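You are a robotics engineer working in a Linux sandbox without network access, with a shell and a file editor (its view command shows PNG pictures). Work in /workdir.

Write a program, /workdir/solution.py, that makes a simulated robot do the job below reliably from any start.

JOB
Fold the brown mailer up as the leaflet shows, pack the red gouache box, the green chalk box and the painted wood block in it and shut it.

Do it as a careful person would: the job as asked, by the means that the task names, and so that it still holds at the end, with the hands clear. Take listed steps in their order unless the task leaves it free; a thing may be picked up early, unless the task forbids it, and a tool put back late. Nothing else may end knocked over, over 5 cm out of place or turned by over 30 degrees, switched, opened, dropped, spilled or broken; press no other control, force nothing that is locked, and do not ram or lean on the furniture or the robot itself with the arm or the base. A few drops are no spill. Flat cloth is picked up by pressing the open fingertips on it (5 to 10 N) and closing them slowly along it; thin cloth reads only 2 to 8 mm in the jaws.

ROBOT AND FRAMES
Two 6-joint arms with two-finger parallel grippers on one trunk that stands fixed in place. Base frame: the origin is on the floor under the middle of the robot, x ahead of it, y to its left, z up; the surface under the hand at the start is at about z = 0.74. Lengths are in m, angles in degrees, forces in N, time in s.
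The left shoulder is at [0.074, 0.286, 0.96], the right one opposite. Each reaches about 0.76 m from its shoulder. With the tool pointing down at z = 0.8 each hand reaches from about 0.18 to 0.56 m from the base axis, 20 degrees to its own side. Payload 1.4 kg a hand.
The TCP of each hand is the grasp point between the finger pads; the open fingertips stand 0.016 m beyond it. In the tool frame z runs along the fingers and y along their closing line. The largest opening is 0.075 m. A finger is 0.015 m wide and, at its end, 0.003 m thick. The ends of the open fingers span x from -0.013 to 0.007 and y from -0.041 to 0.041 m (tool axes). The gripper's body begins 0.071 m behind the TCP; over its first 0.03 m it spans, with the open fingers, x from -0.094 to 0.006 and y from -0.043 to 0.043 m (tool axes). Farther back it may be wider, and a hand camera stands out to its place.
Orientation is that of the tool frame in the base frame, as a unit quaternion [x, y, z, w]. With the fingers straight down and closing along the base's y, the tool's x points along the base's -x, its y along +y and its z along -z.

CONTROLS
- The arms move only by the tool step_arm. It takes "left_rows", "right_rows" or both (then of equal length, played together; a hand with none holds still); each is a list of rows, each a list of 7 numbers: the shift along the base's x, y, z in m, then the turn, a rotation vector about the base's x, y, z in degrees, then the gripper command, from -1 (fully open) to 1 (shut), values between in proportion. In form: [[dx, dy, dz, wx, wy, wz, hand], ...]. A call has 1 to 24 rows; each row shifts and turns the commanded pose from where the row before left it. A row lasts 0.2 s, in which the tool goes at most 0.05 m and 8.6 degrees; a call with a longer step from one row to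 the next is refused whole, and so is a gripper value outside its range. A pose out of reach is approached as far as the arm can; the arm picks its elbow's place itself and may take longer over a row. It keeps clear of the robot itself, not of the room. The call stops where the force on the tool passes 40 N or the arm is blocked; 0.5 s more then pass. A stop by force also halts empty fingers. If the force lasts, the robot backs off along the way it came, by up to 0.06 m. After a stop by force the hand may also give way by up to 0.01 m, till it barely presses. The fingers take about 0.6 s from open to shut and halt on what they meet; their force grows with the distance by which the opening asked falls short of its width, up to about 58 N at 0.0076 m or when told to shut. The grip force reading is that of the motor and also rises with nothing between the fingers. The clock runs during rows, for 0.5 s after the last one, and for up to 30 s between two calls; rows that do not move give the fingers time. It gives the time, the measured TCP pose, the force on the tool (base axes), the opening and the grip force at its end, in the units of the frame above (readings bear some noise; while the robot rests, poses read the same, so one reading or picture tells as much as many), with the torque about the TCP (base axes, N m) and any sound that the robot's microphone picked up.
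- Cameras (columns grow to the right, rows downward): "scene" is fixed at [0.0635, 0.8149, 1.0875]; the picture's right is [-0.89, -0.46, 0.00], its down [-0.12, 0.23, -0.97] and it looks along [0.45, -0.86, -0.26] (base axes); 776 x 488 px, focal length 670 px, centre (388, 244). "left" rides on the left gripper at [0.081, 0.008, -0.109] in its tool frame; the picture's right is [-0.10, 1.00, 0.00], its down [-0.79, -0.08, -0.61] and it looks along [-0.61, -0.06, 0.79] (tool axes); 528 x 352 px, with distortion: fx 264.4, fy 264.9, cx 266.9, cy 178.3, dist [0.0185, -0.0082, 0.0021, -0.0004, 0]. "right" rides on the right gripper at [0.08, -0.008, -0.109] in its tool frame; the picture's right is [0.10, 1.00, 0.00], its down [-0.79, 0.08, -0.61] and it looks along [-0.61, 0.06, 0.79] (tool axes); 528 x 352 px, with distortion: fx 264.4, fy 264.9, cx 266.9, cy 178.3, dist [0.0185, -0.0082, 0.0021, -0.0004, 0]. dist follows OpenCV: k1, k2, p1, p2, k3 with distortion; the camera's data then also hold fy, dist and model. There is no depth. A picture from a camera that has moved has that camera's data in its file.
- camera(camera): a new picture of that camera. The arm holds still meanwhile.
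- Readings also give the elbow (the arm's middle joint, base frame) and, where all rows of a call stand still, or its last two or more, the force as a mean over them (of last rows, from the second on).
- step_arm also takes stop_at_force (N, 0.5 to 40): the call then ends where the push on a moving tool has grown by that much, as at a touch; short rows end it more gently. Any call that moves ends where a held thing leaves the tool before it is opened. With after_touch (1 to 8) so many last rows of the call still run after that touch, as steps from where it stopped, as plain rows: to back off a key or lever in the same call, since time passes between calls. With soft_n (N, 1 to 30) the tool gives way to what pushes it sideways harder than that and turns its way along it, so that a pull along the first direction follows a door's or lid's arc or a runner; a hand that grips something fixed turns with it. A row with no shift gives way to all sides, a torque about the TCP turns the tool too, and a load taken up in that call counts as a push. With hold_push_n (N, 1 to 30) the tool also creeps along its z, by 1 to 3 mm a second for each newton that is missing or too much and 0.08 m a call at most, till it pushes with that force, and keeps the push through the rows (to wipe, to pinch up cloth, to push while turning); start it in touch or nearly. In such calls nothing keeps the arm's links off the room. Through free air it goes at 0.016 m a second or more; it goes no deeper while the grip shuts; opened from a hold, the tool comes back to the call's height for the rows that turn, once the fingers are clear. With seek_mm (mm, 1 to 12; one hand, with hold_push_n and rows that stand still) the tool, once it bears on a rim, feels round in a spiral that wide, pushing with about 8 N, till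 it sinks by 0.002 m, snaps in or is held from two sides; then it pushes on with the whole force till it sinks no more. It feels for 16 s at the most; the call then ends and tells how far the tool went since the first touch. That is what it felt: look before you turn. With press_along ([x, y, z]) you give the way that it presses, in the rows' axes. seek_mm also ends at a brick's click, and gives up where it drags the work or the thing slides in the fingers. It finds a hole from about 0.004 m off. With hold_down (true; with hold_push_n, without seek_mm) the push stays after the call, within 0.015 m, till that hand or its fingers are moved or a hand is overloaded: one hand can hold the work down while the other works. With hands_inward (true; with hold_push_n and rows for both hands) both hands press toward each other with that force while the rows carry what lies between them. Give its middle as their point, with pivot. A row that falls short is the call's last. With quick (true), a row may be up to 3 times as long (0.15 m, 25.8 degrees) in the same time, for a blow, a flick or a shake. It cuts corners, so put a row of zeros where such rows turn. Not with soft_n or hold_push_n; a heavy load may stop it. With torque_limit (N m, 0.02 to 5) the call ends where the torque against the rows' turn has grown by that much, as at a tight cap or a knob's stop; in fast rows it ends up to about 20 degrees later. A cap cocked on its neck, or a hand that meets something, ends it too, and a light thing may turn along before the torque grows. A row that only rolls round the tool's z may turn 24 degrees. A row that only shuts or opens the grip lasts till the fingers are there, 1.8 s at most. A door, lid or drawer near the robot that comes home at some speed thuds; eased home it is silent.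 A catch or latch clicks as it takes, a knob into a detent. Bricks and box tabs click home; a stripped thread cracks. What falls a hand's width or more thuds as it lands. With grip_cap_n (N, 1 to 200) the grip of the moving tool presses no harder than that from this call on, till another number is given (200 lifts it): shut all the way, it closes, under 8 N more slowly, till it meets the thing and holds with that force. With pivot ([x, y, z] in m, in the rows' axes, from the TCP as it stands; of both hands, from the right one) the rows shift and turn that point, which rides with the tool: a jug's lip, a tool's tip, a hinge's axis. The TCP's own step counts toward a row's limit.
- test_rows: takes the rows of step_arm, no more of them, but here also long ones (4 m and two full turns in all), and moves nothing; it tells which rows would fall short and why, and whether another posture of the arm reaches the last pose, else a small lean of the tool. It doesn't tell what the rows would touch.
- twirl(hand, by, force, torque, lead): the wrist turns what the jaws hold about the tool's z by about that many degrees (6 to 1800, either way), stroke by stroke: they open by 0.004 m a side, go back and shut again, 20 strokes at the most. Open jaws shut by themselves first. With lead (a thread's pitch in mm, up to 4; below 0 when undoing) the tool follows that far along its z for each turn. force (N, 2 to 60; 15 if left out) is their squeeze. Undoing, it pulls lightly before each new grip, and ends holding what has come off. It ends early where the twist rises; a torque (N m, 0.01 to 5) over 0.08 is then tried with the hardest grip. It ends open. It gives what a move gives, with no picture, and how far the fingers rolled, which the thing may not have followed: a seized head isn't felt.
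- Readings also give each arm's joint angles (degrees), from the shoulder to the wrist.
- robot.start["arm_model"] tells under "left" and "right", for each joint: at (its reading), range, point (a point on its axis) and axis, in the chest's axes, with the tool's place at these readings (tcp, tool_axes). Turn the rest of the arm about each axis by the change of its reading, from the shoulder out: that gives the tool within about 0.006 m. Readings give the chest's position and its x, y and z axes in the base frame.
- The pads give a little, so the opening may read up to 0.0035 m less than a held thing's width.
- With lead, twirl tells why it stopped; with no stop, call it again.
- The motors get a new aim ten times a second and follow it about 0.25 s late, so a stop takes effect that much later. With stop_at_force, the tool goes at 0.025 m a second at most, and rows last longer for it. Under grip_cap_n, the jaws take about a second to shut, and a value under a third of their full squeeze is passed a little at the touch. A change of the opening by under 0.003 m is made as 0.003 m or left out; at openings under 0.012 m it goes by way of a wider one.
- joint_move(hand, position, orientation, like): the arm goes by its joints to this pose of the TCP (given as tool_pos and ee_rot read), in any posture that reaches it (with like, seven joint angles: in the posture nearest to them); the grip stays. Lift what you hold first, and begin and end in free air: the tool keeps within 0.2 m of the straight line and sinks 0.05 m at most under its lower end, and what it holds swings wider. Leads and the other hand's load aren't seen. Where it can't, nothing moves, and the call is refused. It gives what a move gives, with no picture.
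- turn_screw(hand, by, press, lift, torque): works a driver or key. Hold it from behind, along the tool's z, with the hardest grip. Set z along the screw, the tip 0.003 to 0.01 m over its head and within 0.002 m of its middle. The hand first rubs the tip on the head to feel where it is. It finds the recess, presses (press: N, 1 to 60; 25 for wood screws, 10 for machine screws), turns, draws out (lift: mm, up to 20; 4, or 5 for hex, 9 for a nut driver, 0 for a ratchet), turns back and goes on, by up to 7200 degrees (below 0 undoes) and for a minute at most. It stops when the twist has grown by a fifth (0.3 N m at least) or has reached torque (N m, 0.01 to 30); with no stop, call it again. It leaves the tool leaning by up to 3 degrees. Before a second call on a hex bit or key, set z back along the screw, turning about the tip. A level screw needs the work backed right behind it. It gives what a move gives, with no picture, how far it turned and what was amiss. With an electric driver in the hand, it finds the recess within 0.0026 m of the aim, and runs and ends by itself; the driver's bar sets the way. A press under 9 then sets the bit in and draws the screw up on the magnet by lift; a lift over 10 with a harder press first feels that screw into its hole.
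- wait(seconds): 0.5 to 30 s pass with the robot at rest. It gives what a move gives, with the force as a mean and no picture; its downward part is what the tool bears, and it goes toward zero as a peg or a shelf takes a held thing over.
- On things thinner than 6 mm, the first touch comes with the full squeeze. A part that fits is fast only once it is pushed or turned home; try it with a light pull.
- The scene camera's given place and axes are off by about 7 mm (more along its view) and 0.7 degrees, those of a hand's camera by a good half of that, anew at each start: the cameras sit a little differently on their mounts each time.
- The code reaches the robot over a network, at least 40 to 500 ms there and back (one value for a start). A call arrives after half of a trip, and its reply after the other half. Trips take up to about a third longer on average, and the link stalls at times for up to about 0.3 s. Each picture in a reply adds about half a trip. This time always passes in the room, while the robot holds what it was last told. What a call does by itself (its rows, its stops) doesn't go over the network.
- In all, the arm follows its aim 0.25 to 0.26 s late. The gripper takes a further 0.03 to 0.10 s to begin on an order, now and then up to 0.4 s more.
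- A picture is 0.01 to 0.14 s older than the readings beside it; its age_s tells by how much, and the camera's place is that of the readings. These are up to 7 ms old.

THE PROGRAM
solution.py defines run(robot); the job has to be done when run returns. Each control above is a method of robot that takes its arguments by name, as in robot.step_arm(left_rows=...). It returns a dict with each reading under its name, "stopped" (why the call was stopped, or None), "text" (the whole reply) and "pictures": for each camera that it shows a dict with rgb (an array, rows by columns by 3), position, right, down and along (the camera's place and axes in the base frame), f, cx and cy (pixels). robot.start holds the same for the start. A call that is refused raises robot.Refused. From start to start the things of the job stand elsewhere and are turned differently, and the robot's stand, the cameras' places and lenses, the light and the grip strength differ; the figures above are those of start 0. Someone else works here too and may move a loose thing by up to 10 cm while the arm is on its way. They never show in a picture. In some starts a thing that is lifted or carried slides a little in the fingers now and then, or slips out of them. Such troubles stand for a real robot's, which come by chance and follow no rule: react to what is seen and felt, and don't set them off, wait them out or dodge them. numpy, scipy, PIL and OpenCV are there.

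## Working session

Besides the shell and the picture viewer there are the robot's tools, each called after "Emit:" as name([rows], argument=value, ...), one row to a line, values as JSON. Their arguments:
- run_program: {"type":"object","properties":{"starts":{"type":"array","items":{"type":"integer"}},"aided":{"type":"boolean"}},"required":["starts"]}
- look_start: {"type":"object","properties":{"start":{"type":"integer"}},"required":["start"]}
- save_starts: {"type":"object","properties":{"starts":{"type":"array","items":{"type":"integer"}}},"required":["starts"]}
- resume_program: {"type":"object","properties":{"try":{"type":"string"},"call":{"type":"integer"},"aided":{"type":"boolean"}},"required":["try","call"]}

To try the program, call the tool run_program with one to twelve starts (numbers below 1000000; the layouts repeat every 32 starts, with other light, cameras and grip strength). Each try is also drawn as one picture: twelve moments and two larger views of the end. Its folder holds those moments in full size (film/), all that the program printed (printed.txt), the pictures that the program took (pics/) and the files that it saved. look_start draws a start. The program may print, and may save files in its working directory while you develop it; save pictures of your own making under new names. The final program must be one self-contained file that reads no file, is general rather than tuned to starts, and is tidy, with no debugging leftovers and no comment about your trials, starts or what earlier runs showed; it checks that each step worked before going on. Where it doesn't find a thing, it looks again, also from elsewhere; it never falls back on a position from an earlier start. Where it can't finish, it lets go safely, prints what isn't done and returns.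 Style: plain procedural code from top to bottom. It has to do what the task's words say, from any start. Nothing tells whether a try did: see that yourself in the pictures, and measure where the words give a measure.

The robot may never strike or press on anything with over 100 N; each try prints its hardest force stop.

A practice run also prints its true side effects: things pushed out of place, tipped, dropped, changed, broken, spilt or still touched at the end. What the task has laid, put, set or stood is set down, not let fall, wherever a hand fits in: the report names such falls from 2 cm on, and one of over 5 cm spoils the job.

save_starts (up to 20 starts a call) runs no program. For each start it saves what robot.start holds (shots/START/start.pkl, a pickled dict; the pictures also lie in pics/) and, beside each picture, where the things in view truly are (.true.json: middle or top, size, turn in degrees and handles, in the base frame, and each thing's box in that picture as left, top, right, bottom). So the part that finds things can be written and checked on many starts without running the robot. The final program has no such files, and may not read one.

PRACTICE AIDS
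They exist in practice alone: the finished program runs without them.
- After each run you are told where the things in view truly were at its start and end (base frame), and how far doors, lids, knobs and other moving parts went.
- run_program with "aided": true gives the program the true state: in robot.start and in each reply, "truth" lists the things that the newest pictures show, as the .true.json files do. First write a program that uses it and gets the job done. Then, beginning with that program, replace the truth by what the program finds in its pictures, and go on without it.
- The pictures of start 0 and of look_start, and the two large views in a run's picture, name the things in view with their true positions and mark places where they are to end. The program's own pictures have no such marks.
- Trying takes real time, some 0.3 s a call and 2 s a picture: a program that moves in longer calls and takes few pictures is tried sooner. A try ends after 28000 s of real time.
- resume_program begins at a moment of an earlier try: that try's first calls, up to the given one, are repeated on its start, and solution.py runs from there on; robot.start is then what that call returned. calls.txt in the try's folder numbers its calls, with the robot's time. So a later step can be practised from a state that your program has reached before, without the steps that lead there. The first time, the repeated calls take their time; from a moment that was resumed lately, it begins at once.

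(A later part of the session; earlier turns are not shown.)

```bash
cd /workdir; cat devrun.py; cat motion.py
```

```text
"""dev wrapper for the real simulator (and the stand-in)"""
import os,time,pickle,traceback,numpy as np
np.set_printoptions(precision=1,suppress=True,linewidth=200)
import steps
from steps import *
SH={'front wall':'F','back wall':'B','lid':'Lid','tuck flap':'T','left ':'l','right ':'r','front ear':'fe','back ear':'be','outer wall':'O','wall top':'t','inner wall':'I','lid wing':'W'}
def short(n):
    n=n[13:]
    for a,b in SH.items():
        if n==a or (a not in('lid',) and a in n): n=n.replace(a,b)
    return n
def truth(): return state['reply'].get('truth') or []
def true_of(name):
    for t in truth():
        if t['name']==name: return np.array([t['centre'][0]*1000,t['centre'][1]*1000,t['yaw']])
def box_truth(): return true_of('brown mailer')
def true_folds():
    o={}
    for t in truth():
        n=t['name'][13:]
        if 'now' in t and t['name'].startswith('brown mailer '):
            s=1 if n.startswith('right') else -1 if n.startswith('left') else 0; n=n.split(' ',1)[1] if s else n
            n={'front wall':'front','back wall':'back','tuck flap':'tuck','outer wall':'outer','wall top':'top','inner wall':'inner','lid wing':'wing'}.get(n,n); o[(n,s) if s else n]=t['now']
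    return o
LAST={}; SHOW=[0]; EXACT=[]
def note(tag,hand=None):
    o='%3d %3.0f %-6s'%(state['robot'].ncalls,state['reply']['time'],tag); Rb=rot_z(wrap(state['box'][2],90)) if 'box' in state else np.eye(3); I=lambda v:'('+','.join('%d'%round(x) for x in v)+')'
    for h in ([hand] if hand in(1,-1) else list(HANDS) if hand==2 else []):
        p,R=read_tip(h); a=state[h]['aim']; m=np.array([1,h,1])
        o+=' %s e%s w%.0f F%s g%.0f'%(HANDS[h][0],I((p-a['at'])@Rb*m),np.linalg.norm(turn_vector(R@a['rot'].T)),I(reading(h,'contact_force')@Rb*m),read_gap(h))
    for t in truth():
        if 'now' in t and abs(t['now']-LAST.get(t['name'],0))>1.5: o+=' %s=%d'%(short(t['name']),round(t['now'])); LAST[t['name']]=t['now']
    if EXACT and tag=='crest': T=true_folds(); o+=' |'+' '.join('%.1f'%T[n,-hand] if (n,-hand) in T else '-' for n in('outer','top','inner'))+'|'
    b=box_truth()
    if b is not None and 'box' in state:
        d=b-state['box']; d[2]=wrap(d[2])
        if np.abs(d-LAST.get('box',0)).max()>1: o+=' box'+I(d); LAST['box']=d
    for t in truth():
        if t['name']=='brown mailer' and t.get('tilt'): o+=' tilt%d'%t['tilt']
    if state.get('margin',99)<6: o+=' margin%d'%state['margin']
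    state['margin']=99; r=state['robot']
    o+=' '.join(getattr(r,'heard',[])); r.heard=[]
    if type(r).__name__=='Sim':
        if getattr(r,'clear',999)<45: o+=' CLEAR%d'%r.clear
        r.clear=999; t=r.touch; r.touch={}; g={}
        for (a,b),f in t.items():
            if f>.3 and (hand not in(1,-1) or a.startswith(HANDS[hand]) or 'finger' not in a or b not in('base',)):
                k=a[0]+a.split()[-1].replace('finger','f').split('.')[0]+'|'+(short(' '*13+b) if 'finger' not in b else b); g[k]=max(g.get(k,0),f)
        o+='  {'+' '.join('%s %.0f'%x for x in g.items() if x[1]>SHOW[0])+'}'
        o+=' <'+' '.join('%s|%s %.0f'%(short(' '*13+a),short(' '*13+b),f) for (a,b),f in getattr(r,'cards',{}).items() if f>max(1,SHOW[0]))+'>'; r.cards={(0,0):0}
    print(o,flush=True)
import motion
steps.note=motion.note=note
class Proxy:
    def __init__(s,r,n): s.r=r; s.ncalls=n; s.heard=[]; s.Refused=r.Refused; s.start=r.start
    def call(s,name,**kw):
        assert time.time()-T0[0]<LIMIT[0],'out of real time'
        o=getattr(s.r,name)(**kw); s.ncalls+=1
        if name=='camera': SEEN.append(o.get('truth') or [])
        s.heard+=[' ['+l[:70]+']' for l in o['text'].split('\n') if any(w in l.lower() for w in('sound','hear','microphone','click','thud','snap'))]; return o
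    def step_arm(s,**k): return s.call('step_arm',**k)
    def camera(s,**k): return s.call('camera',**k)
    def wait(s,**k): return s.call('wait',**k)
    def joint_move(s,**k): return s.call('joint_move',**k)
def begin(robot,resume=None):
    state.clear(); LAST.clear(); hooks()
    if resume:
        n,st=pickle.load(open('/workdir/runs/%s/%s.pkl'%resume,'rb')); state.update(st,robot=Proxy(robot,n))
        for h in HANDS: state[h]['aim'].setdefault('contact',np.zeros(3)); state[h]['command']=(*state[h]['command'][:2],state[h]['aim']['gap'])
        if 'truth' in robot.start: state['reply']['truth']=robot.start['truth']
    else:
        state.update(robot=robot if type(robot).__name__=='Sim' else Proxy(robot,0),reply=robot.start)
        for h in HANDS:
            if robot.start['pictures']: start_arm(h)
            else: state[h]=dict(offsets=np.zeros(6),shift=np.zeros(3)); start_from_readings(h)
def keep(): return {k:(dict(v,pictures={}) if k=='reply' else v) for k,v in state.items() if k not in('robot','dev') and not callable(v)}
def mark(name):
    pickle.dump((state['robot'].ncalls,keep()),open(name+'.pkl','wb')); print('MARK',name,'call',state['robot'].ncalls,'real %.0f'%(time.time()-T0[0]))
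T0=[0]; LIMIT=[6000]
def guarded(robot,f,resume=None):
    T0[0]=time.time(); begin(robot,resume)
    try: f()
    except Exception: print(traceback.format_exc()[-900:]); mark('failed')
    finally: print('\n'*3000)
def snap(hand=None):
    return state['robot'].camera(camera=HANDS.get(hand,'scene'))
# stand-in
def local(s,exact=True):
    begin(s)
    if exact:
        for h in HANDS: state[h]['offsets']=s.off[HANDS[h]].copy(); start_from_readings(h)
        state['box']=box_truth()
def save(name):
    s=state['robot']; pickle.dump((s.snapshot(),s.vis,keep()),open('/workdir/states/'+name,'wb'))
def load(name):
    from sim import Sim
    snap,vis,st=pickle.load(open('/workdir/states/'+name,'rb')); s=Sim.__new__(Sim); s.__dict__.update(snap); s.vis=vis; s.film=[]; s.hook=None; s.filmdt=None
    state.clear(); state.update(st,robot=s); hooks(); return s
FAR=[(.33,-.45,0),(.5,-.45,0),(.45,.52,0)]
def look(loose,name=None,**kw):
    pics=look_at_box(loose,**kw); T=true_folds(); note('look')
    print('      agree',state['agree'],' '.join('%s %.0f/%s'%(k if isinstance(k,str) else k[0]+'%+d'%k[1],state['folds'][k],'%.0f'%T[k] if k in T else '?') for k in loose))
    if name: pickle.dump((pics,T,box_truth(),{k:v for k,v in state.items() if k not in('robot','dev')}),open(name+'.pics','wb'))
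def known():
    state['folds'].update(true_folds())
def preset(folds,box=(.4,0,-90),**kw):
    """stand-in with creases already set: name -> (largest angle, angle now)"""
    from sim import Sim
    import mujoco
    s=Sim(15,mailer=box,items=kw.pop('items',FAR),render=kw.pop('render',False),**kw)
    for h in HANDS: pass
    local(s); move_both({h:[key(h,-40,230,150,20,20)] for h in HANDS})
    for n,(mx,now) in folds.items():
        for c in [c for c in s.cr if c==n or c.split(' ',1)[-1]==n]:
            i=s.cr.index(c); s.amax[i]=np.radians(mx); s.d.qpos[s.ca[i]]=np.radians(now); s.rest[i]=max(np.radians(now*.84),.57*np.radians(mx)-.15); s.anchor[i]=np.radians(now)+.02
    mujoco.mj_forward(s.m,s.d); pause(.5); state['box']=box_truth(); state['folds']=true_folds(); note('preset'); return s
WALLS={'front wall':(160,89),'back wall':(162,90),'tuck flap':(70,10)}
EARS=dict(WALLS,**{'front ear':(160,85),'back ear':(145,82)})
def full(tag='full',cams=(None,1,-1)):
    T={}
    for c in cams:
        for t in snap(c).get('truth') or []: T[t['name']]=t
    state['reply']['truth']=list(T.values()); LAST.clear(); note(tag)
TRAY=dict(WALLS,**{'front wall':(142,90),'back wall':(142,90),'front ear':(160,90),'back ear':(145,90),'outer wall':(92,90),'wall top':(90,90),'inner wall':(125,90)})
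STACK=[(.405,0,0,.0032),(.405,0,0,.0204),(.405,0,0,.0366)]

SEEN=[]; OVERRIDE=[True]
def merge(n):
    T={t['name']:t for t in truth()}
    for L in SEEN[-n:]: T.update({t['name']:t for t in L})
    if T: state['reply']['truth']=list(T.values())
def nm(k): return k if isinstance(k,str) else k[0]+'%+d'%k[1]
def dump(tag,*data):
    if type(state['robot']).__name__!='Sim': pickle.dump((*data,{k:v for k,v in keep().items() if k not in('table','work area','reply')}),open('%s%03d.pics'%(tag,state['robot'].ncalls),'wb'))
def half(p): return dict(p,rgb=cv2.imencode('.jpg',np.uint8(p['rgb'].round()),[1,98,cv2.IMWRITE_JPEG_SAMPLING_FACTOR,cv2.IMWRITE_JPEG_SAMPLING_FACTOR_444])[1],warmth=0,blueness=0)
def whole_pic(p):
    rgb=np.float32(cv2.imdecode(p['rgb'],1)); c=state[p['hand']]['table_colour']; S=rgb.sum(2)+20
    return dict(p,rgb=rgb,warmth=((rgb[...,0]-rgb[...,1])/S-c[0])/.105,blueness=((rgb[...,2]-rgb[...,1])/S-c[1])/.105)
def looked(pics,loose,pose,folds,agree,n):
    merge(len(pics)); T=true_folds(); B=box_truth(); dump('look',list(map(half,pics)),loose,T,B); bad=''
    txt=' '.join('%s %.0f/%s'%(nm(k),folds[k],'%.0f'%T[k] if k in T else '?') for k in loose)
    if B is not None:
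        d=pose-B; d[2]=wrap(d[2]); txt+=' err%s'%d
        if np.hypot(*d[:2])>18 or abs(d[2])>5: bad=' WRONG POSE'; pose=B.copy() if OVERRIDE else pose
    for k in loose:
        if k in T and abs(T[k]-folds[k])>15: bad+=' WRONG '+nm(k); folds[k]=T[k] if OVERRIDE else folds[k]
    state['box']=pose; note('look'); print('         agree %d/%d'%(agree,n),txt,bad,flush=True); return pose,folds
def item_err(item,pose):
    t=true_of(item)
    if t is None: return '?'
    d=pose-t; d[2]=wrap(d[2],180); return str(d)
def hovered(item,score,pic): merge(1); dump('item',half(pic),item,true_of(item)); print('         %s score %.2f at %s err %s grip %s'%(item[:5],score,state['items'][item],item_err(item,state['items'][item]),np.array(grip_for(state['items'][item]))))
def packed(item,score,pose,pic):
    merge(1); dump('in',half(pic),item,true_of(item)); t=true_of(item); B=box_truth()
    print('         %s score %.2f err %s'%(item[:5],score,item_err(item,pose)),'' if t is None or B is None else 'from box %s'%np.r_[(t-B)[:2],wrap(t[2]-B[2]-90,180)],[(round(x['centre'][2]*1000-740),x.get('tilt',0)) for x in truth() if x['name']==item])
def surveyed():
    merge(4); print('         edge',state['edge'],'far',state['far'],'lid hand',state['lid_hand'],'box',state['box'],*['%s %.2f %s'%(i[:3],s,item_err(i,p)) for i,(s,p) in state['found'].items()])
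    m=np.dstack([state['table']*120,state['table']*120+state['work area']*100,state['work area']*100]).astype('u1')
    for p in state['items'].values(): m[distance_to(p)<25]=255
    cv2.imwrite('map.png',m[::-1,::-1])
def hooks(): state.update(looked=looked,hovered=hovered,packed=packed,surveyed=surveyed)
def whole(first=None,last=None,tries=4):
    if not first: survey(); mark('survey'); clear_work_area(); mark('cleared')
    J=jobs(); names=[j[0] for j in J]
    for name,what,*job in J[names.index(first) if first else 0:names.index(last)+1 if last else None]:
        print('==',name); EXACT[:]=[1]*name.startswith('side'); persist(what,*job,tries=tries); mark(name)
    if not last: withdraw(); full('end')
import re
import numpy as np
from scipy.spatial.transform import Rotation

HANDS = {1: 'left', -1: 'right'}       # a hand is named by the sign of y on its side
TABLE = 740.0
FINGER_TIP = 16.0
OPEN = 75.0
LIMITS = np.array([[-148, 173], [-88, 118], [2, 175], [-88, 88], [2, 178], [-118, 118.0]])
STIFFNESS = np.array([80, 80, 80, 10, 10, 10.0])
FRICTION_LAG = np.array([0.3, 1.45, 1.0, 1.7, 1.5, 1.8])
FLANGE = np.array([[0, 0, 1.0], [0, 1, 0], [-1, 0, 0]])
PALM = np.array([6, 0, -87.0])
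DOWN = np.diag([-1.0, 1, -1])
state = {}


def note(tag, hand=None): pass


class Trouble(Exception):
    pass


def sin(angle):
    return np.sin(np.radians(angle))


def cos(angle):
    return np.cos(np.radians(angle))


def rot_x(angle):
    c, s = cos(angle), sin(angle)
    return np.array([[1, 0, 0], [0, c, -s], [0, s, c]])


def rot_y(angle):
    c, s = cos(angle), sin(angle)
    return np.array([[c, 0, s], [0, 1, 0], [-s, 0, c]])


def rot_z(angle):
    c, s = cos(angle), sin(angle)
    return np.array([[c, -s, 0], [s, c, 0], [0, 0, 1]])


def turn_vector(rot):
    return Rotation.from_matrix(rot).as_rotvec(degrees=True)


def turn_matrix(vector):
    return Rotation.from_rotvec(vector, degrees=True).as_matrix()


def wrap(angle, period=360):
    return (angle + period / 2) % period - period / 2


def forward(hand, q):
    rot = rot_z(-hand * q[0])
    pos = np.array([60, 300 * hand, 960.0]) + rot @ [20, 0, 0]
    rot = rot @ rot_y(q[1])
    pos = pos + rot @ [0, 0, 264]
    rot = rot @ rot_y(q[2] - 90)
    pos = pos + rot @ [245, 0, 60]
    rot = rot @ rot_y(q[3])
    pos = pos + rot @ [74, 0, 0]
    rot = rot @ rot_z(hand * (q[4] - 90)) @ rot_x(-hand * q[5])
    return pos + rot @ [166.3, 0, -44], rot @ FLANGE


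def room_in_joints(q):
    return min((q - LIMITS[:, 0]).min(), (LIMITS[:, 1] - q).min())


def inverse(hand, pos, rot):
    wrist = pos - 166.3 * rot[:, 2] - 44 * rot[:, 0] - [60, 300 * hand, 960]
    azimuth = np.degrees(np.arctan2(wrist[1], wrist[0]))
    m = rot_z(-azimuth) @ rot @ FLANGE.T
    pitch, yaw, roll = np.degrees([np.arctan2(-m[2, 0], m[0, 0]), np.arcsin(m[1, 0]), np.arctan2(-m[1, 2], m[1, 1])])
    out, up = np.hypot(wrist[0], wrist[1]) - 20 - 74 * cos(pitch), wrist[2] + 74 * sin(pitch)
    span, forearm = np.hypot(out, up), np.hypot(245, 60)
    rise = np.arctan2(up, out) + np.arccos(min(1, (264 ** 2 + span ** 2 - forearm ** 2) / (528 * span)))
    dip = np.degrees(np.arctan2(60, 245) - np.arctan2(up - 264 * np.sin(rise), out - 264 * np.cos(rise)))
    rise = np.degrees(rise)
    q = np.array([-hand * azimuth, 90 - rise, dip + rise, pitch - dip, 90 + hand * yaw, -hand * roll])
    return q, min(room_in_joints(q), 264 + forearm - span)


def tip_of(hand, q):
    pos, rot = forward(hand, q)
    return pos + FINGER_TIP * rot[:, 2], rot


def reading(hand, name):
    return np.array(state['reply'][HANDS[hand] + '_' + name])


def read_pose(hand):
    return 1000 * reading(hand, 'tool_pos'), Rotation.from_quat(reading(hand, 'ee_rot')).as_matrix()


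def read_joints(hand):
    return inverse(hand, *read_pose(hand))[0]


def true_tip(hand, q):
    at, rot = tip_of(hand, q + state[hand]['offsets'])
    return at + state[hand]['shift'], rot


def read_tip(hand):
    return true_tip(hand, read_joints(hand))


def read_gap(hand):
    return 1000 * float(reading(hand, 'finger_gap'))


def start_from_readings(hand):
    arm = state[hand]
    at, rot = read_tip(hand)
    gap = arm['aim']['gap'] if 'aim' in arm else read_gap(hand)
    arm.update(command=(*read_pose(hand), gap), joints=read_joints(hand), heading=np.zeros(6))
    arm['aim'] = dict(at=at, rot=rot, gap=gap, push=np.zeros(3), contact=np.zeros(3))


def path(hand, keys):
    points = [state[hand]['aim']]
    for key in keys:
        first = points[-1]
        last = {name: np.asarray(key.get(name, first[name]), float) for name in first}
        turn = turn_vector(last['rot'] @ first['rot'].T)
        rows = int(np.ceil(max(np.linalg.norm(last['at'] - first['at']) / key.get('step', 35), np.linalg.norm(turn) / 7,
                               abs(last['gap'] - first['gap']) / 25, key.get('rows', 1))))
        for t in np.arange(1, rows + 1) / rows:
            point = {name: first[name] + t * (last[name] - first[name]) for name in ('at', 'gap', 'push', 'contact')}
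            points.append(dict(point, rot=turn_matrix(t * turn) @ first['rot']))
    return points[1:]


def joints_for(hand, at, rot):
    """Joint angles that put the fingertips at a place. Where a joint's range ends, the tool is tilted a little."""
    sideways = np.cross(at - [60, 300 * hand, 0], [0, 0, 1])
    for tilt in sorted(range(-15, 16), key=abs):
        tilted = turn_matrix(tilt * sideways / np.linalg.norm(sideways)) @ rot
        q, margin = inverse(hand, at - FINGER_TIP * tilted[:, 2], tilted)
        margin = min(margin, room_in_joints(q - state[hand]['offsets']) - 2)
        if margin > 0:
            state['margin'] = min(state.get('margin', 99), margin - abs(tilt))
            return q
    raise Trouble('a place is out of reach of the %s arm %s %s %s' % (HANDS[hand], at.round(), q.round(), margin))


def command_for(hand, point):
    arm = state[hand]
    q = joints_for(hand, point['at'] - arm['shift'], point['rot'])
    contacts = np.array([at + rot @ point['contact'] for at, rot in (tip_of(hand, q + 0.01 * axis) for axis in np.eye(7, 6))])
    levers = (contacts[:6] - contacts[6]) / np.radians(0.01) / 1000
    q = q - arm['offsets']
    arm['heading'] = np.clip(arm['heading'] + (q - arm['joints']) / 0.25, -1, 1)
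    arm['joints'], arm['aim'] = q, point
    lead = FRICTION_LAG * arm['heading'] + np.degrees(levers @ point['push'] / STIFFNESS)
    return forward(hand, np.clip(q + lead, *(LIMITS + [0.3, -0.3]).T))


def rows_through(poses):
    """Rows that take each hand through its commanded poses, and for each row the number of the pose that it heads for."""
    rows, targets = {hand: [] for hand in poses}, []
    for i in range(1, max(map(len, poses.values()))):
        steps = {}
        for hand, p in poses.items():
            a, b = p[min(i - 1, len(p) - 1)], p[min(i, len(p) - 1)]
            steps[hand] = (b[0] - a[0]) / 1000, turn_vector(b[1] @ a[1].T), np.clip(1 - 2 * b[2] / OPEN, -1, 1)
        parts = int(max(max(np.linalg.norm(shift) / 0.049, np.linalg.norm(turn) / 8.5) for shift, turn, _ in steps.values())) + 1
        targets += [i] * parts
        for hand, (shift, turn, grip) in steps.items():
            rows[hand] += [np.r_[shift / parts, turn / parts, grip].tolist()] * parts
    return rows, targets


def play(poses, options):
    """Gives the number of the pose at which the robot stopped, or None."""
    rows, targets = rows_through(poses)
    for first in range(0, len(targets), 24):
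        reply = state['robot'].step_arm(**{HANDS[hand] + '_rows': rows[hand][first:first + 24] for hand in rows}, **options)
        state['reply'] = reply
        state['clicks'] = state.get('clicks', 0) + reply['text'].count('click')
        if reply['stopped'] or 'out of reach' in reply['text']:
            row = re.search(r'row (\d+)', reply['text'])
            return targets[first + (int(row[1]) - 1 if row else 0)]


def between(first, last, count):
    turn = turn_vector(last[1] @ first[1].T)
    return [(first[0] + t * (last[0] - first[0]), turn_matrix(t * turn) @ first[1], last[2]) for t in np.linspace(0, 1, count + 1)]


def move_both(keys, **options):
    """After a stop the robot takes its measured poses as commanded ones, so both hands go on from there."""
    poses = {hand: [state[hand]['command']] + [(*command_for(hand, point), point['gap']) for point in path(hand, keys[hand])] for hand in keys}
    for hand in keys:
        state[hand]['command'] = poses[hand][-1]
    for attempt in range(4):
        stop = play(poses, options)
        if stop is None:
            return
        reason = state['reply']['text'].split('\n')[-1]
        note('STOP ' + reason[:70])
        if not state['reply']['stopped'] or (attempt and 'left the tool' not in reason):
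            break
        rest = {hand: poses.get(hand, [])[stop:] or [state[hand]['command']] for hand in HANDS}
        poses = {hand: between(read_pose(hand), rest[hand][0], 4) + rest[hand][1:] for hand in HANDS}
    for hand in HANDS:
        start_from_readings(hand)
    raise Trouble('a move was cut short: ' + reason)


def move(hand, *keys, **options):
    move_both({hand: keys}, **options)


def pause(seconds):
    state['reply'] = state['robot'].wait(seconds=seconds)
```

```bash
cd /workdir; cat steps.py | head -380
```

```text
from vision import *

PACKING_PITCH = 33


def place(hand, ahead, out, up):
    """Point given from the middle of the base panel: away from the robot, towards the hand's side, above the table."""
    x, y, yaw = state['box']
    return np.array([x, y, TABLE]) + rot_z(wrap(yaw, 90)) @ [ahead, hand * out, up]


def tool_axes(hand, lean, pitch=0, spin=0):
    """The body leans out to the hand's side by lean and back to the robot by pitch; spin turns the camera inwards."""
    return rot_x(-hand * lean) @ rot_y(-pitch) @ rot_z(hand * spin) @ DOWN


def key(hand, ahead, out, up, lean, pitch=0, spin=0, gap=0, finger=0, push=(0, 0, 0), contact=(0, 0, 0), tilt=0, **pace):
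    """finger 1: the point is the tip of the outer finger, -1: of the inner one. push: ahead, out, up. tilt turns the tool as the lid turns in shutting."""
    rot = rot_z(wrap(state['box'][2], 90)) @ rot_y(-tilt) @ tool_axes(hand, lean, pitch, spin)
    at = place(hand, ahead, out, up) - finger * hand * max(gap, 0) / 2 * rot[:, 1]
    return dict(at=at, rot=rot, gap=gap, push=place(hand, *push) - place(hand, 0, 0, 0), contact=contact, **pace)


def rise(hand, up=150):
    at = state[hand]['aim']['at']
    return [dict(push=np.zeros(3), at=at + [0, 0, 6]), dict(at=[at[0], at[1], max(TABLE + up, at[2] + 6)])]


def let_go(hand, gap=40, back=70):
    aim = state[hand]['aim']
    return [dict(gap=gap, push=np.zeros(3), rows=3), dict(at=aim['at'] - back * aim['rot'][:, 2])]


def aside(hand):
    return key(hand, -35, 200, 120, 20, 25)


def resting(hand):
    return dict(at=[350, 310 * hand, TABLE + 200], rot=tool_axes(hand, 10, 15))


def withdraw():
    """Lets go of whatever is held and takes both hands up and out of the way."""
    for hand in HANDS:
        state[hand]['aim']['gap'] = read_gap(hand)
        for keys in (lambda: let_go(hand, min(read_gap(hand) + 16, OPEN)), lambda: rise(hand, 255 if hand * read_tip(hand)[0][1] < 100 else 130),
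                     lambda: [resting(hand)]):
            try:
                move(hand, *keys())
            except Trouble as trouble:
                print(trouble)


def need(fact, what):
    if not fact:
        raise Trouble(what)


def pinching(hand, layers):
    return abs(read_gap(hand) - CARD * layers) < 2.2


def persist(what, step, *arguments, tries=4):
    """A step looks first, does what is still missing and tells whether it found its work done."""
    for _ in range(tries + 1):
        try:
            if step(*arguments):
                return
        except Trouble as trouble:
            print('Trying again:', trouble)
            withdraw()
    raise Trouble(what)


def look_with_both(x, y, out, up, lean, pitch, spin, gap=OPEN):
    move_both({hand: [dict(at=[x, y + hand * out, TABLE + up], rot=tool_axes(hand, lean, pitch, spin), gap=gap, push=np.zeros(3))] for hand in HANDS})
    return [take_picture(hand) for hand in HANDS]


def survey():
    """Finds the blank and calibrates both arms on its outline."""
    best = {hand: (0, None, None) for hand in HANDS}
    for view in [(340, 40, 190, 200, 0, 0, -50), (380, 40, 260, 190, 0, 0, -85), (310, 40, 150, 200, 0, 0, 0)]:
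        for picture in look_with_both(*view):
            score, pose = search_blank(picture)
            if score > best[picture['hand']][0]:
                best[picture['hand']] = score, picture, pose
        if min(score for score, *_ in best.values()) > 0.5:
            break
    need(min(score for score, *_ in best.values()) > 0.35, 'the flat mailer was not found')
    views = [best[hand][1:] for hand in HANDS]
    pose = views[0][1]
    middle = pose[:2] + rot_z(pose[2])[:2, 1] * 60
    x, y = np.clip(middle[0], 370, 420), np.clip(middle[1], -30, 90)
    for ahead, *view in [(-30, 120, 130, 35, 0, 0, 40), (20, 150, 130, 10, -5, -70, 0), (-40, 110, 110, 15, 15, -25, 20),
                         (10, 110, 110, 45, -10, 20, 60), (-30, 110, 60, 40, 5, -10, 0), (30, 170, 70, 5, 20, -80, 0),
                         (20, 130, 170, 20, 10, -45, 75), (-20, 190, 60, 0, 0, -20, 30), (-10, 150, 90, 15, -5, -40, 0)]:
        views += [(picture, None) for picture in look_with_both(x + ahead, y, *view)]
    x, errors = calibrate(views, pose)
    state.update(box=x[:3], folds={}, items={}, table=table_seen([picture for picture, _ in views]))
    for hand in HANDS:
        arm = state[hand]
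        arm['aim']['at'], arm['aim']['rot'] = true_tip(hand, arm['joints'])
    note('survey')


def find_items(items, views=1):
    """Looks over both sides of the table, from one place after the other, until these items are found."""
    best = {item: (0.6, None) for item in items}
    for count, view in enumerate([(300, 0, 340, 200, 0, 0, 0), (390, 0, 250, 200, 0, 0, 65), (420, 0, 400, 170, 0, 0, -70), (300, 0, 220, 170, 0, 10, -15)], 1):
        pictures = look_with_both(*view)
        state['table'] |= table_seen(pictures)
        for item in items:
            for picture in pictures:
                score, pose = search_item(item, picture, [410, 300 * picture['hand']], 290)
                if score > best[item][0]:
                    best[item] = score, fit_item(item, picture, pose)[0]
        if count >= views and min(score for score, _ in best.values()) > 0.7:
            break
    for item, (_, pose) in best.items():
        need(pose is not None, 'the %s was not found' % item)
        state['items'][item] = pose
    state['found'] = best


def grip_axes(heading, pitch):
    return rot_z(heading) @ rot_y(-pitch) @ DOWN


def over_item(pose, heading, pitch, up, gap, back=0, **pace):
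    return dict(at=[pose[0] - back * cos(heading), pose[1] - back * sin(heading), TABLE + up], rot=grip_axes(heading, pitch), gap=gap, push=np.zeros(3), **pace)


def room_at_item(hand, pose, heading, pitch):
    """The least room that the arm has in reaching down to an item: in its joints, beside the robot's platform and beside the standing box."""
    room = []
    for point in over_item(pose, heading, pitch, 7, 0), over_item(pose, heading, pitch, 55, 0, 20):
        parts = point['at'] + np.array([(89, 0, -136), (-44, 0, -182), (-90, 0, -80)]) @ point['rot'].T
        room += [inverse(hand, point['at'] - FINGER_TIP * point['rot'][:, 2], point['rot'])[1] - 8,
                 np.hypot(np.maximum(parts[:, 0] - 150, 0), np.maximum(parts[:, 2] - 893, 0)).min() - 45]
        if state['folds']:
            room.append(np.linalg.norm(np.maximum(abs(parts[:, :2] - state['box'][:2]) - [62, 145], 0), axis=1).min() - 40)
    return min(room)


def grip_for(pose):
    """Hand, heading and pitch for taking an item by its long sides, with the pitch for packing if there is room."""
    hand = 1 if pose[1] > 0 else -1
    grips = [(heading, pitch, room_at_item(hand, pose, heading, pitch)) for pitch in range(PACKING_PITCH, -30, -6) for heading in wrap(pose[2] + np.array([0, 180]))]
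    heading, pitch, _ = max(grips, key=lambda grip: (min(grip[2], 0), grip[1], grip[2]))
    return hand, heading, pitch


def holding(hand, item):
    return abs(read_gap(hand) - ITEMS[item][1] + 1) < 5


def pick_up(item):
    """Looks at the item from just above until it lies where the hand expects it, then takes it a little off the table."""
    for _ in range(7):
        pose = state['items'][item]
        hand, heading, pitch = grip_for(pose)
        move(-hand, *rise(-hand, 130), resting(-hand))
        open_table = np.clip(pose[0], 360, 520), hand * np.clip(hand * pose[1], 330, 420)
        move(hand, *rise(hand, 55), over_item(open_table, heading / 2, 15, 110, OPEN), over_item(pose, heading, pitch, 55, OPEN, 20), dict(rows=2))
        picture = take_picture(hand)
        score, seen = search_item(item, picture, pose, 130)
        if score < 0.6:
            move(hand, *rise(hand))
            find_items([item])
            continue
        state['items'][item] = seen = fit_item(item, picture, seen)[0]
        note('hover', hand); state['hovered'](item, score, picture)
        if np.hypot(*(seen - pose)[:2]) > 15 or abs(wrap(seen[2] - heading, 180)) > 8:
            continue
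        heading += wrap(seen[2] - heading, 180)
        over = lambda *height_and_gap, **pace: over_item(seen, heading, pitch, *height_and_gap, **pace)
        move(hand, over(28, OPEN, rows=3), over(7, OPEN, step=4), over(7, OPEN, rows=2), over(7, 0), dict(rows=6), grip_cap_n=12)
        note('grasp', hand)
        if holding(hand, item):
            move(hand, over(35, 0, rows=3), over_item(open_table, heading / 2, pitch, 35, 0, step=25))
            if holding(hand, item):
                return hand, heading, pitch
        move(hand, dict(gap=OPEN))
    raise Trouble('the %s could not be picked up' % item)


def distance_from(mask):
    return MAP_CELL * cv2.distanceTransform(np.uint8(mask == 0), cv2.DIST_L2, 3)


def distance_to(pose):
    return np.linalg.norm(map_points()[..., :2] - pose[:2], axis=2)


def put_aside(item, hand, heading, pitch):
    """Sets the item down on a free place beside the work, lying so that it can be taken for packing."""
    room = distance_from(state['work area'] | ~state['table'])
    for other, pose in state['items'].items():
        if other != item:
            room = np.minimum(room, distance_to(pose) - 45)
    points = map_points()[::3, ::3].reshape(-1, 3)
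    merit = 6 * np.minimum(room[::3, ::3].ravel(), 65) - np.linalg.norm(points[:, :2] - [400, 370 * hand], axis=1)
    spots = (points[i] * [1, 1, 0] for i in np.argsort(-merit)[:1500])
    spot = next((spot for spot in spots if min(room_at_item(hand, spot, 0, tilt) for tilt in (pitch, PACKING_PITCH)) > 4), state['items'][item])
    move(hand, over_item(spot, 0, pitch, 35, 0, step=25))
    carried = holding(hand, item)
    move(hand, over_item(spot, 0, pitch, 16, 0, rows=2), over_item(spot, 0, pitch, 5, 0, step=3), dict(rows=2), dict(gap=OPEN), over_item(spot, 0, pitch, 120, OPEN))
    note('parked', hand)
    state['items'][item] = spot
    if not carried:
        find_items([item])


def blank_route():
    """Poses that take the blank crosswise, with the lid before one hand and the front wall before the other."""
    pose, hand, far = state['box'], state['lid_hand'], state['far']
    change = np.r_[[np.clip(far - 245, 355, 400), 20 - 70 * hand] - pose[:2], wrap(90 - 90 * hand - pose[2])]
    poses = pose + np.outer(np.linspace(0, 1, 4 + int(max(abs(change[2]) / 3, np.hypot(*change[:2]) / 8))), change)
    corners = np.vstack(CORNERS)[:, :2]
    for later in poses[1:]:
        later[0] -= max(0, on_blank(later, corners)[:, 0].max() - max(far, on_blank(pose, corners)[:, 0].max()))
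    return poses


def clear_work_area():
    find_items(ITEMS, views=2)
    x, y, _ = np.moveaxis(map_points(), -1, 0)
    state['edge'] = x[cv2.erode(np.uint8(state['table']), np.ones((7, 15))).sum(1) > 20].min() - 3 * MAP_CELL
    state['table'] |= (footprint(state['box']) > 0) | (np.min([distance_to(pose) for pose in state['items'].values()], 0) < 70)
    state['table'] = cv2.morphologyEx(np.uint8(state['table']), cv2.MORPH_CLOSE, np.ones((13, 13))) * (x > state['edge']) > 0
    state['far'] = x[~state['table'] & (x > 560) & (abs(y - 20) < 170)].min(initial=800) - 15
    state['lid_hand'] = 1 if cos(state['box'][2]) > 0 else -1
    state['work area'] = sum(footprint(pose) for pose in blank_route()) + (np.hypot(x - 392, y) < 245) + ((abs(x - 385) < 80) & (abs(y) < 285)) > 0
    room = distance_from(state['work area'])
    state['surveyed']()
    for item, pose in list(state['items'].items()):
        if room[distance_to(pose) < MAP_CELL].min(initial=999) < 55:
            put_aside(item, *pick_up(item))


def look_at_blank(guess):
    middle = guess[:2] + rot_z(guess[2])[:2, 1] * 60
    pictures = look_with_both(np.clip(middle[0] - 50, 310, 400), np.clip(middle[1], -30, 90), 130, 190, 5, 0, -20, 0)
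    pose, _, agreeing = fit_mailer(pictures, guess, {}, reaches=(30, 20, 12, 6, 3), doubt=(40, 40, 15))
    if agreeing < 150:
        pose, _, agreeing = fit_mailer(pictures, max(map(search_blank, pictures), key=lambda match: match[0])[1], {})
    need(agreeing > 100, 'the flat mailer was lost from sight')
    state['box'] = pose
    note('seen %d' % agreeing)


def on_blank(pose, points):
    return np.asarray(points) @ rot_z(pose[2])[:2, :2].T + pose[:2]


def drag_blank(poses):
    """Two fingertips press on the blank, far apart, and take it through these poses."""
    spots = np.array([(side * u, v) for side in (1, -1) for u, v in [(113, -90), (113, 90), (108, 185), (125, 0), (200, 0)]])
    tracks = np.array([on_blank(pose, spots) for pose in poses])
    apart = tracks[:, :, None] - tracks[:, None]
    cost = {hand: (np.maximum(max(240, state['edge'] + 20) - tracks[..., 0], 0) + np.maximum(np.hypot(tracks[..., 0] - 60, tracks[..., 1] - 300 * hand) - 510, 0)).max(0)
            for hand in HANDS}
    merit = np.minimum(apart[..., 1].min(0), 260) - 4 * (cost[1][:, None] + cost[-1])
    chosen = dict(zip(HANDS, np.unravel_index(merit.argmax(), merit.shape)))

    def touch(hand, i, up, force=0, pull=(0, 0), **pace):
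        x, y = tracks[i, chosen[hand]]
        rot = tool_axes(hand, np.clip(22 - hand * y / 12, 0, 25), np.clip((x - 330) / 8, 0, 25), np.clip(x - 340, -70, 0))
        return dict(at=[x, y, TABLE + up], rot=rot, gap=0, push=[*pull, -force], **pace)

    def pulling(hand, i):
        way = tracks[i, chosen[hand]] - tracks[i - 1, chosen[hand]]
        return touch(hand, i, CARD, 5, 2.5 * way / (np.linalg.norm(way) + 0.3) + extra[hand])

    move_both({hand: [touch(hand, 0, 70), touch(hand, 0, 25), touch(hand, 0, 12, rows=2), touch(hand, 0, CARD, step=3), touch(hand, 0, CARD, 5, rows=3)] for hand in HANDS})
    extra = {hand: np.zeros(2) for hand in HANDS}
    for part in np.array_split(np.arange(1, len(poses)), 3) + [[-1, -1]]:
        move_both({hand: [pulling(hand, i) for i in part] for hand in HANDS})
        for hand in HANDS:
            extra[hand] = np.clip(extra[hand] + 0.12 * (state[hand]['aim']['at'] - read_tip(hand)[0])[:2], -3, 3)
    note('drag', 2)
    move_both({hand: [touch(hand, -1, CARD, 3, rows=2), touch(hand, -1, 10), touch(hand, -1, 70)] for hand in HANDS})
    state['box'] = poses[-1]


def turn_blank():
    for _ in range(6):
        look_at_blank(state['box'])
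        poses = blank_route()
        turn, shift = abs(poses[-1, 2] - poses[0, 2]), np.hypot(*(poses[-1] - poses[0])[:2])
        if turn < 4 and shift < 15:
            return True
        drag_blank(poses[:int(np.ceil(len(poses) / np.ceil(max(turn / 50, shift / 130))))])


def look_at_box(loose, views=((-15, 150, 175, 3, 0, -85, OPEN), (-70, 150, 170, 10, 15, -50)), farther={}):
    """Finds the mailer anew and gives the angles of the loose creases. A hand may stand farther out than the view says."""
    pictures, fits = [], []
    for ahead, out, *view in views:
        move_both({hand: [key(hand, ahead, out + farther.get(hand, 0), *view)] for hand in HANDS})
        pictures += [take_picture(hand) for hand in HANDS]
    for shift in [(0, 0, 0)] + [(80 * cos(angle), 80 * sin(angle), 0) for angle in range(0, 360, 45)]:
        pose = search_mailer(pictures, state['box'] + shift, state['folds'], [])[0] if any(shift) else state['box']
        fits.append(fit_mailer(pictures, *search_mailer(pictures, pose, state['folds'], loose), dict.fromkeys(loose, 8)))
        if fits[-1][2] > 75 * len(pictures):
            break
    pose, folds, agreeing = max(fits, key=lambda fit: fit[2])
    pose, folds = state['looked'](pictures, loose, pose, folds, agreeing, len(fits))
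    need(agreeing > 30 * len(pictures), 'the mailer was lost from sight')
    state.update(box=pose, folds=folds)
    return [folds[name] for name in loose]


def hold(hand, ahead, out, lean, pitch=0, spin=0, force=15, over=110):
    k = lambda up, **more: key(hand, ahead, out, up, lean, pitch, spin, **more)
    return [k(over), k(25), k(12, rows=2), k(CARD, step=3), k(CARD, push=(0, 0, -force), rows=3)]


def lift_edge(hand, ahead, hinge, length, pitch=0, tops=(45, 65)):
    """Presses a finger's pad against the edge of a flat flap and takes it up, so that it stays off the table."""
    edge = hinge + length
    k = lambda out, up, lean=8, **more: key(hand, ahead, out, up + 6 * sin(pitch), lean, pitch, gap=60, finger=1, **more)
    arc = lambda a, f=8, **more: k(hinge + length * cos(a), length * sin(a), 8 - min(a, 24), push=(0, -f * cos(a), -f * sin(a) / 2), **more)
    for top in tops:
        move(hand, k(edge + 16, 45), k(edge + 16, 20), k(edge + 16, 7, rows=2), k(edge + 16, 0, step=3), k(edge + 16, 0, push=(0, 0, -2)),
             k(edge, 0, push=(0, -3, -2), step=3), k(edge, 0, push=(0, -8, -4), rows=4))
        move(hand, arc(1, rows=2), arc(14, rows=4), arc(28, rows=4), *[arc(a) for a in range(32, top + 1, 4)])
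        note('top', hand)
        move(hand, arc(top, 0, rows=2), k(edge + 16, 50, rows=4))
    note('set', hand)


def settle(hand):
    """Leans harder by as much as the fingertips trail their aim."""
    aim = state[hand]['aim']
    move(hand, dict(push=aim['push'] + np.clip((aim['at'] - read_tip(hand)[0]) * [0.3, 0.3, 0.5], -4, 4), rows=2))


def look_at_walls():
    return look_at_box(['front', 'back'], [(-70, 190, 190, 15, 15, -50)], {state['lid_hand']: 100})


def start_front_wall():
    """Lifts the front wall's edge off the table, so that a finger can get under it later."""
    hand = state['lid_hand']
    if state['folds'].get('front') and look_at_walls()[0] > 12:
        return True
    move_both({hand: hold(hand, 10, 10, 42), -hand: [key(-hand, 25, 150, 120, 8, gap=60)]})
    lift_edge(-hand, 25, 56.5, 68.5)
    move(hand, *rise(hand, 60))
    state['folds']['front'] = 20


def on_wall(hand, angle, lean, reach=52, **more):
    """Shut fingertips on the outside of the front or back wall as it stands at this angle."""
    return key(hand, 20, 56.5 + reach * cos(angle) + 3 * sin(angle), 1.5 + reach * sin(angle) - 3 * cos(angle), lean, **more)


def overfold_wall(hand, first, leans):
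    """Folds a wall far past upright, as it springs back by about two fifths."""
    lean = lambda angle: np.interp(angle, [40, 95], leans)
    move(hand, *[on_wall(hand, a, lean(a), push=np.interp(a, [30, 140], [0, 4]) * np.array([0, -sin(a), cos(a)])) for a in np.linspace(first, 142, 13)])
    pause(5)
    note('dwelt', hand)
    move(hand, *[on_wall(hand, a, leans[1]) for a in np.linspace(142, 70, 8)[1:]])


def pull_lid_up(hand):
    """Takes the tuck and pulls the lid and the back wall up with it, so that they stay off the table."""
    def holding_tuck(back, slope, gap=0, beyond=0, pull=2, **pace):
        out, up = 56.5 + 178.8 * cos(back) + (44 + beyond) * cos(slope), 1.5 + 178.8 * sin(back) + (44 + beyond) * sin(slope)
        return key(hand, 0, out, up, 90 - slope, 20, gap=gap, push=(0, pull * cos(back), pull * sin(back)), **pace)

    move_both({hand: [key(hand, 0, 320, 90, 10)], -hand: [key(-hand, 0, 130, 100, 20)]})
    move(-hand, *hold(-hand, -20, -165, 38, over=80))
    lift_edge(hand, 0, 235.3, 63.7)
    move(-hand, *rise(-hand, 40), *hold(-hand, 0, 25, 55, force=18, over=70))
    move(hand, holding_tuck(0, 42, 70, 61, 0), holding_tuck(0, 42, 70, 4, 0, step=12), holding_tuck(0, 42, pull=0, rows=6), dict(rows=4), grip_cap_n=25)
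    note('pinch', hand)
```

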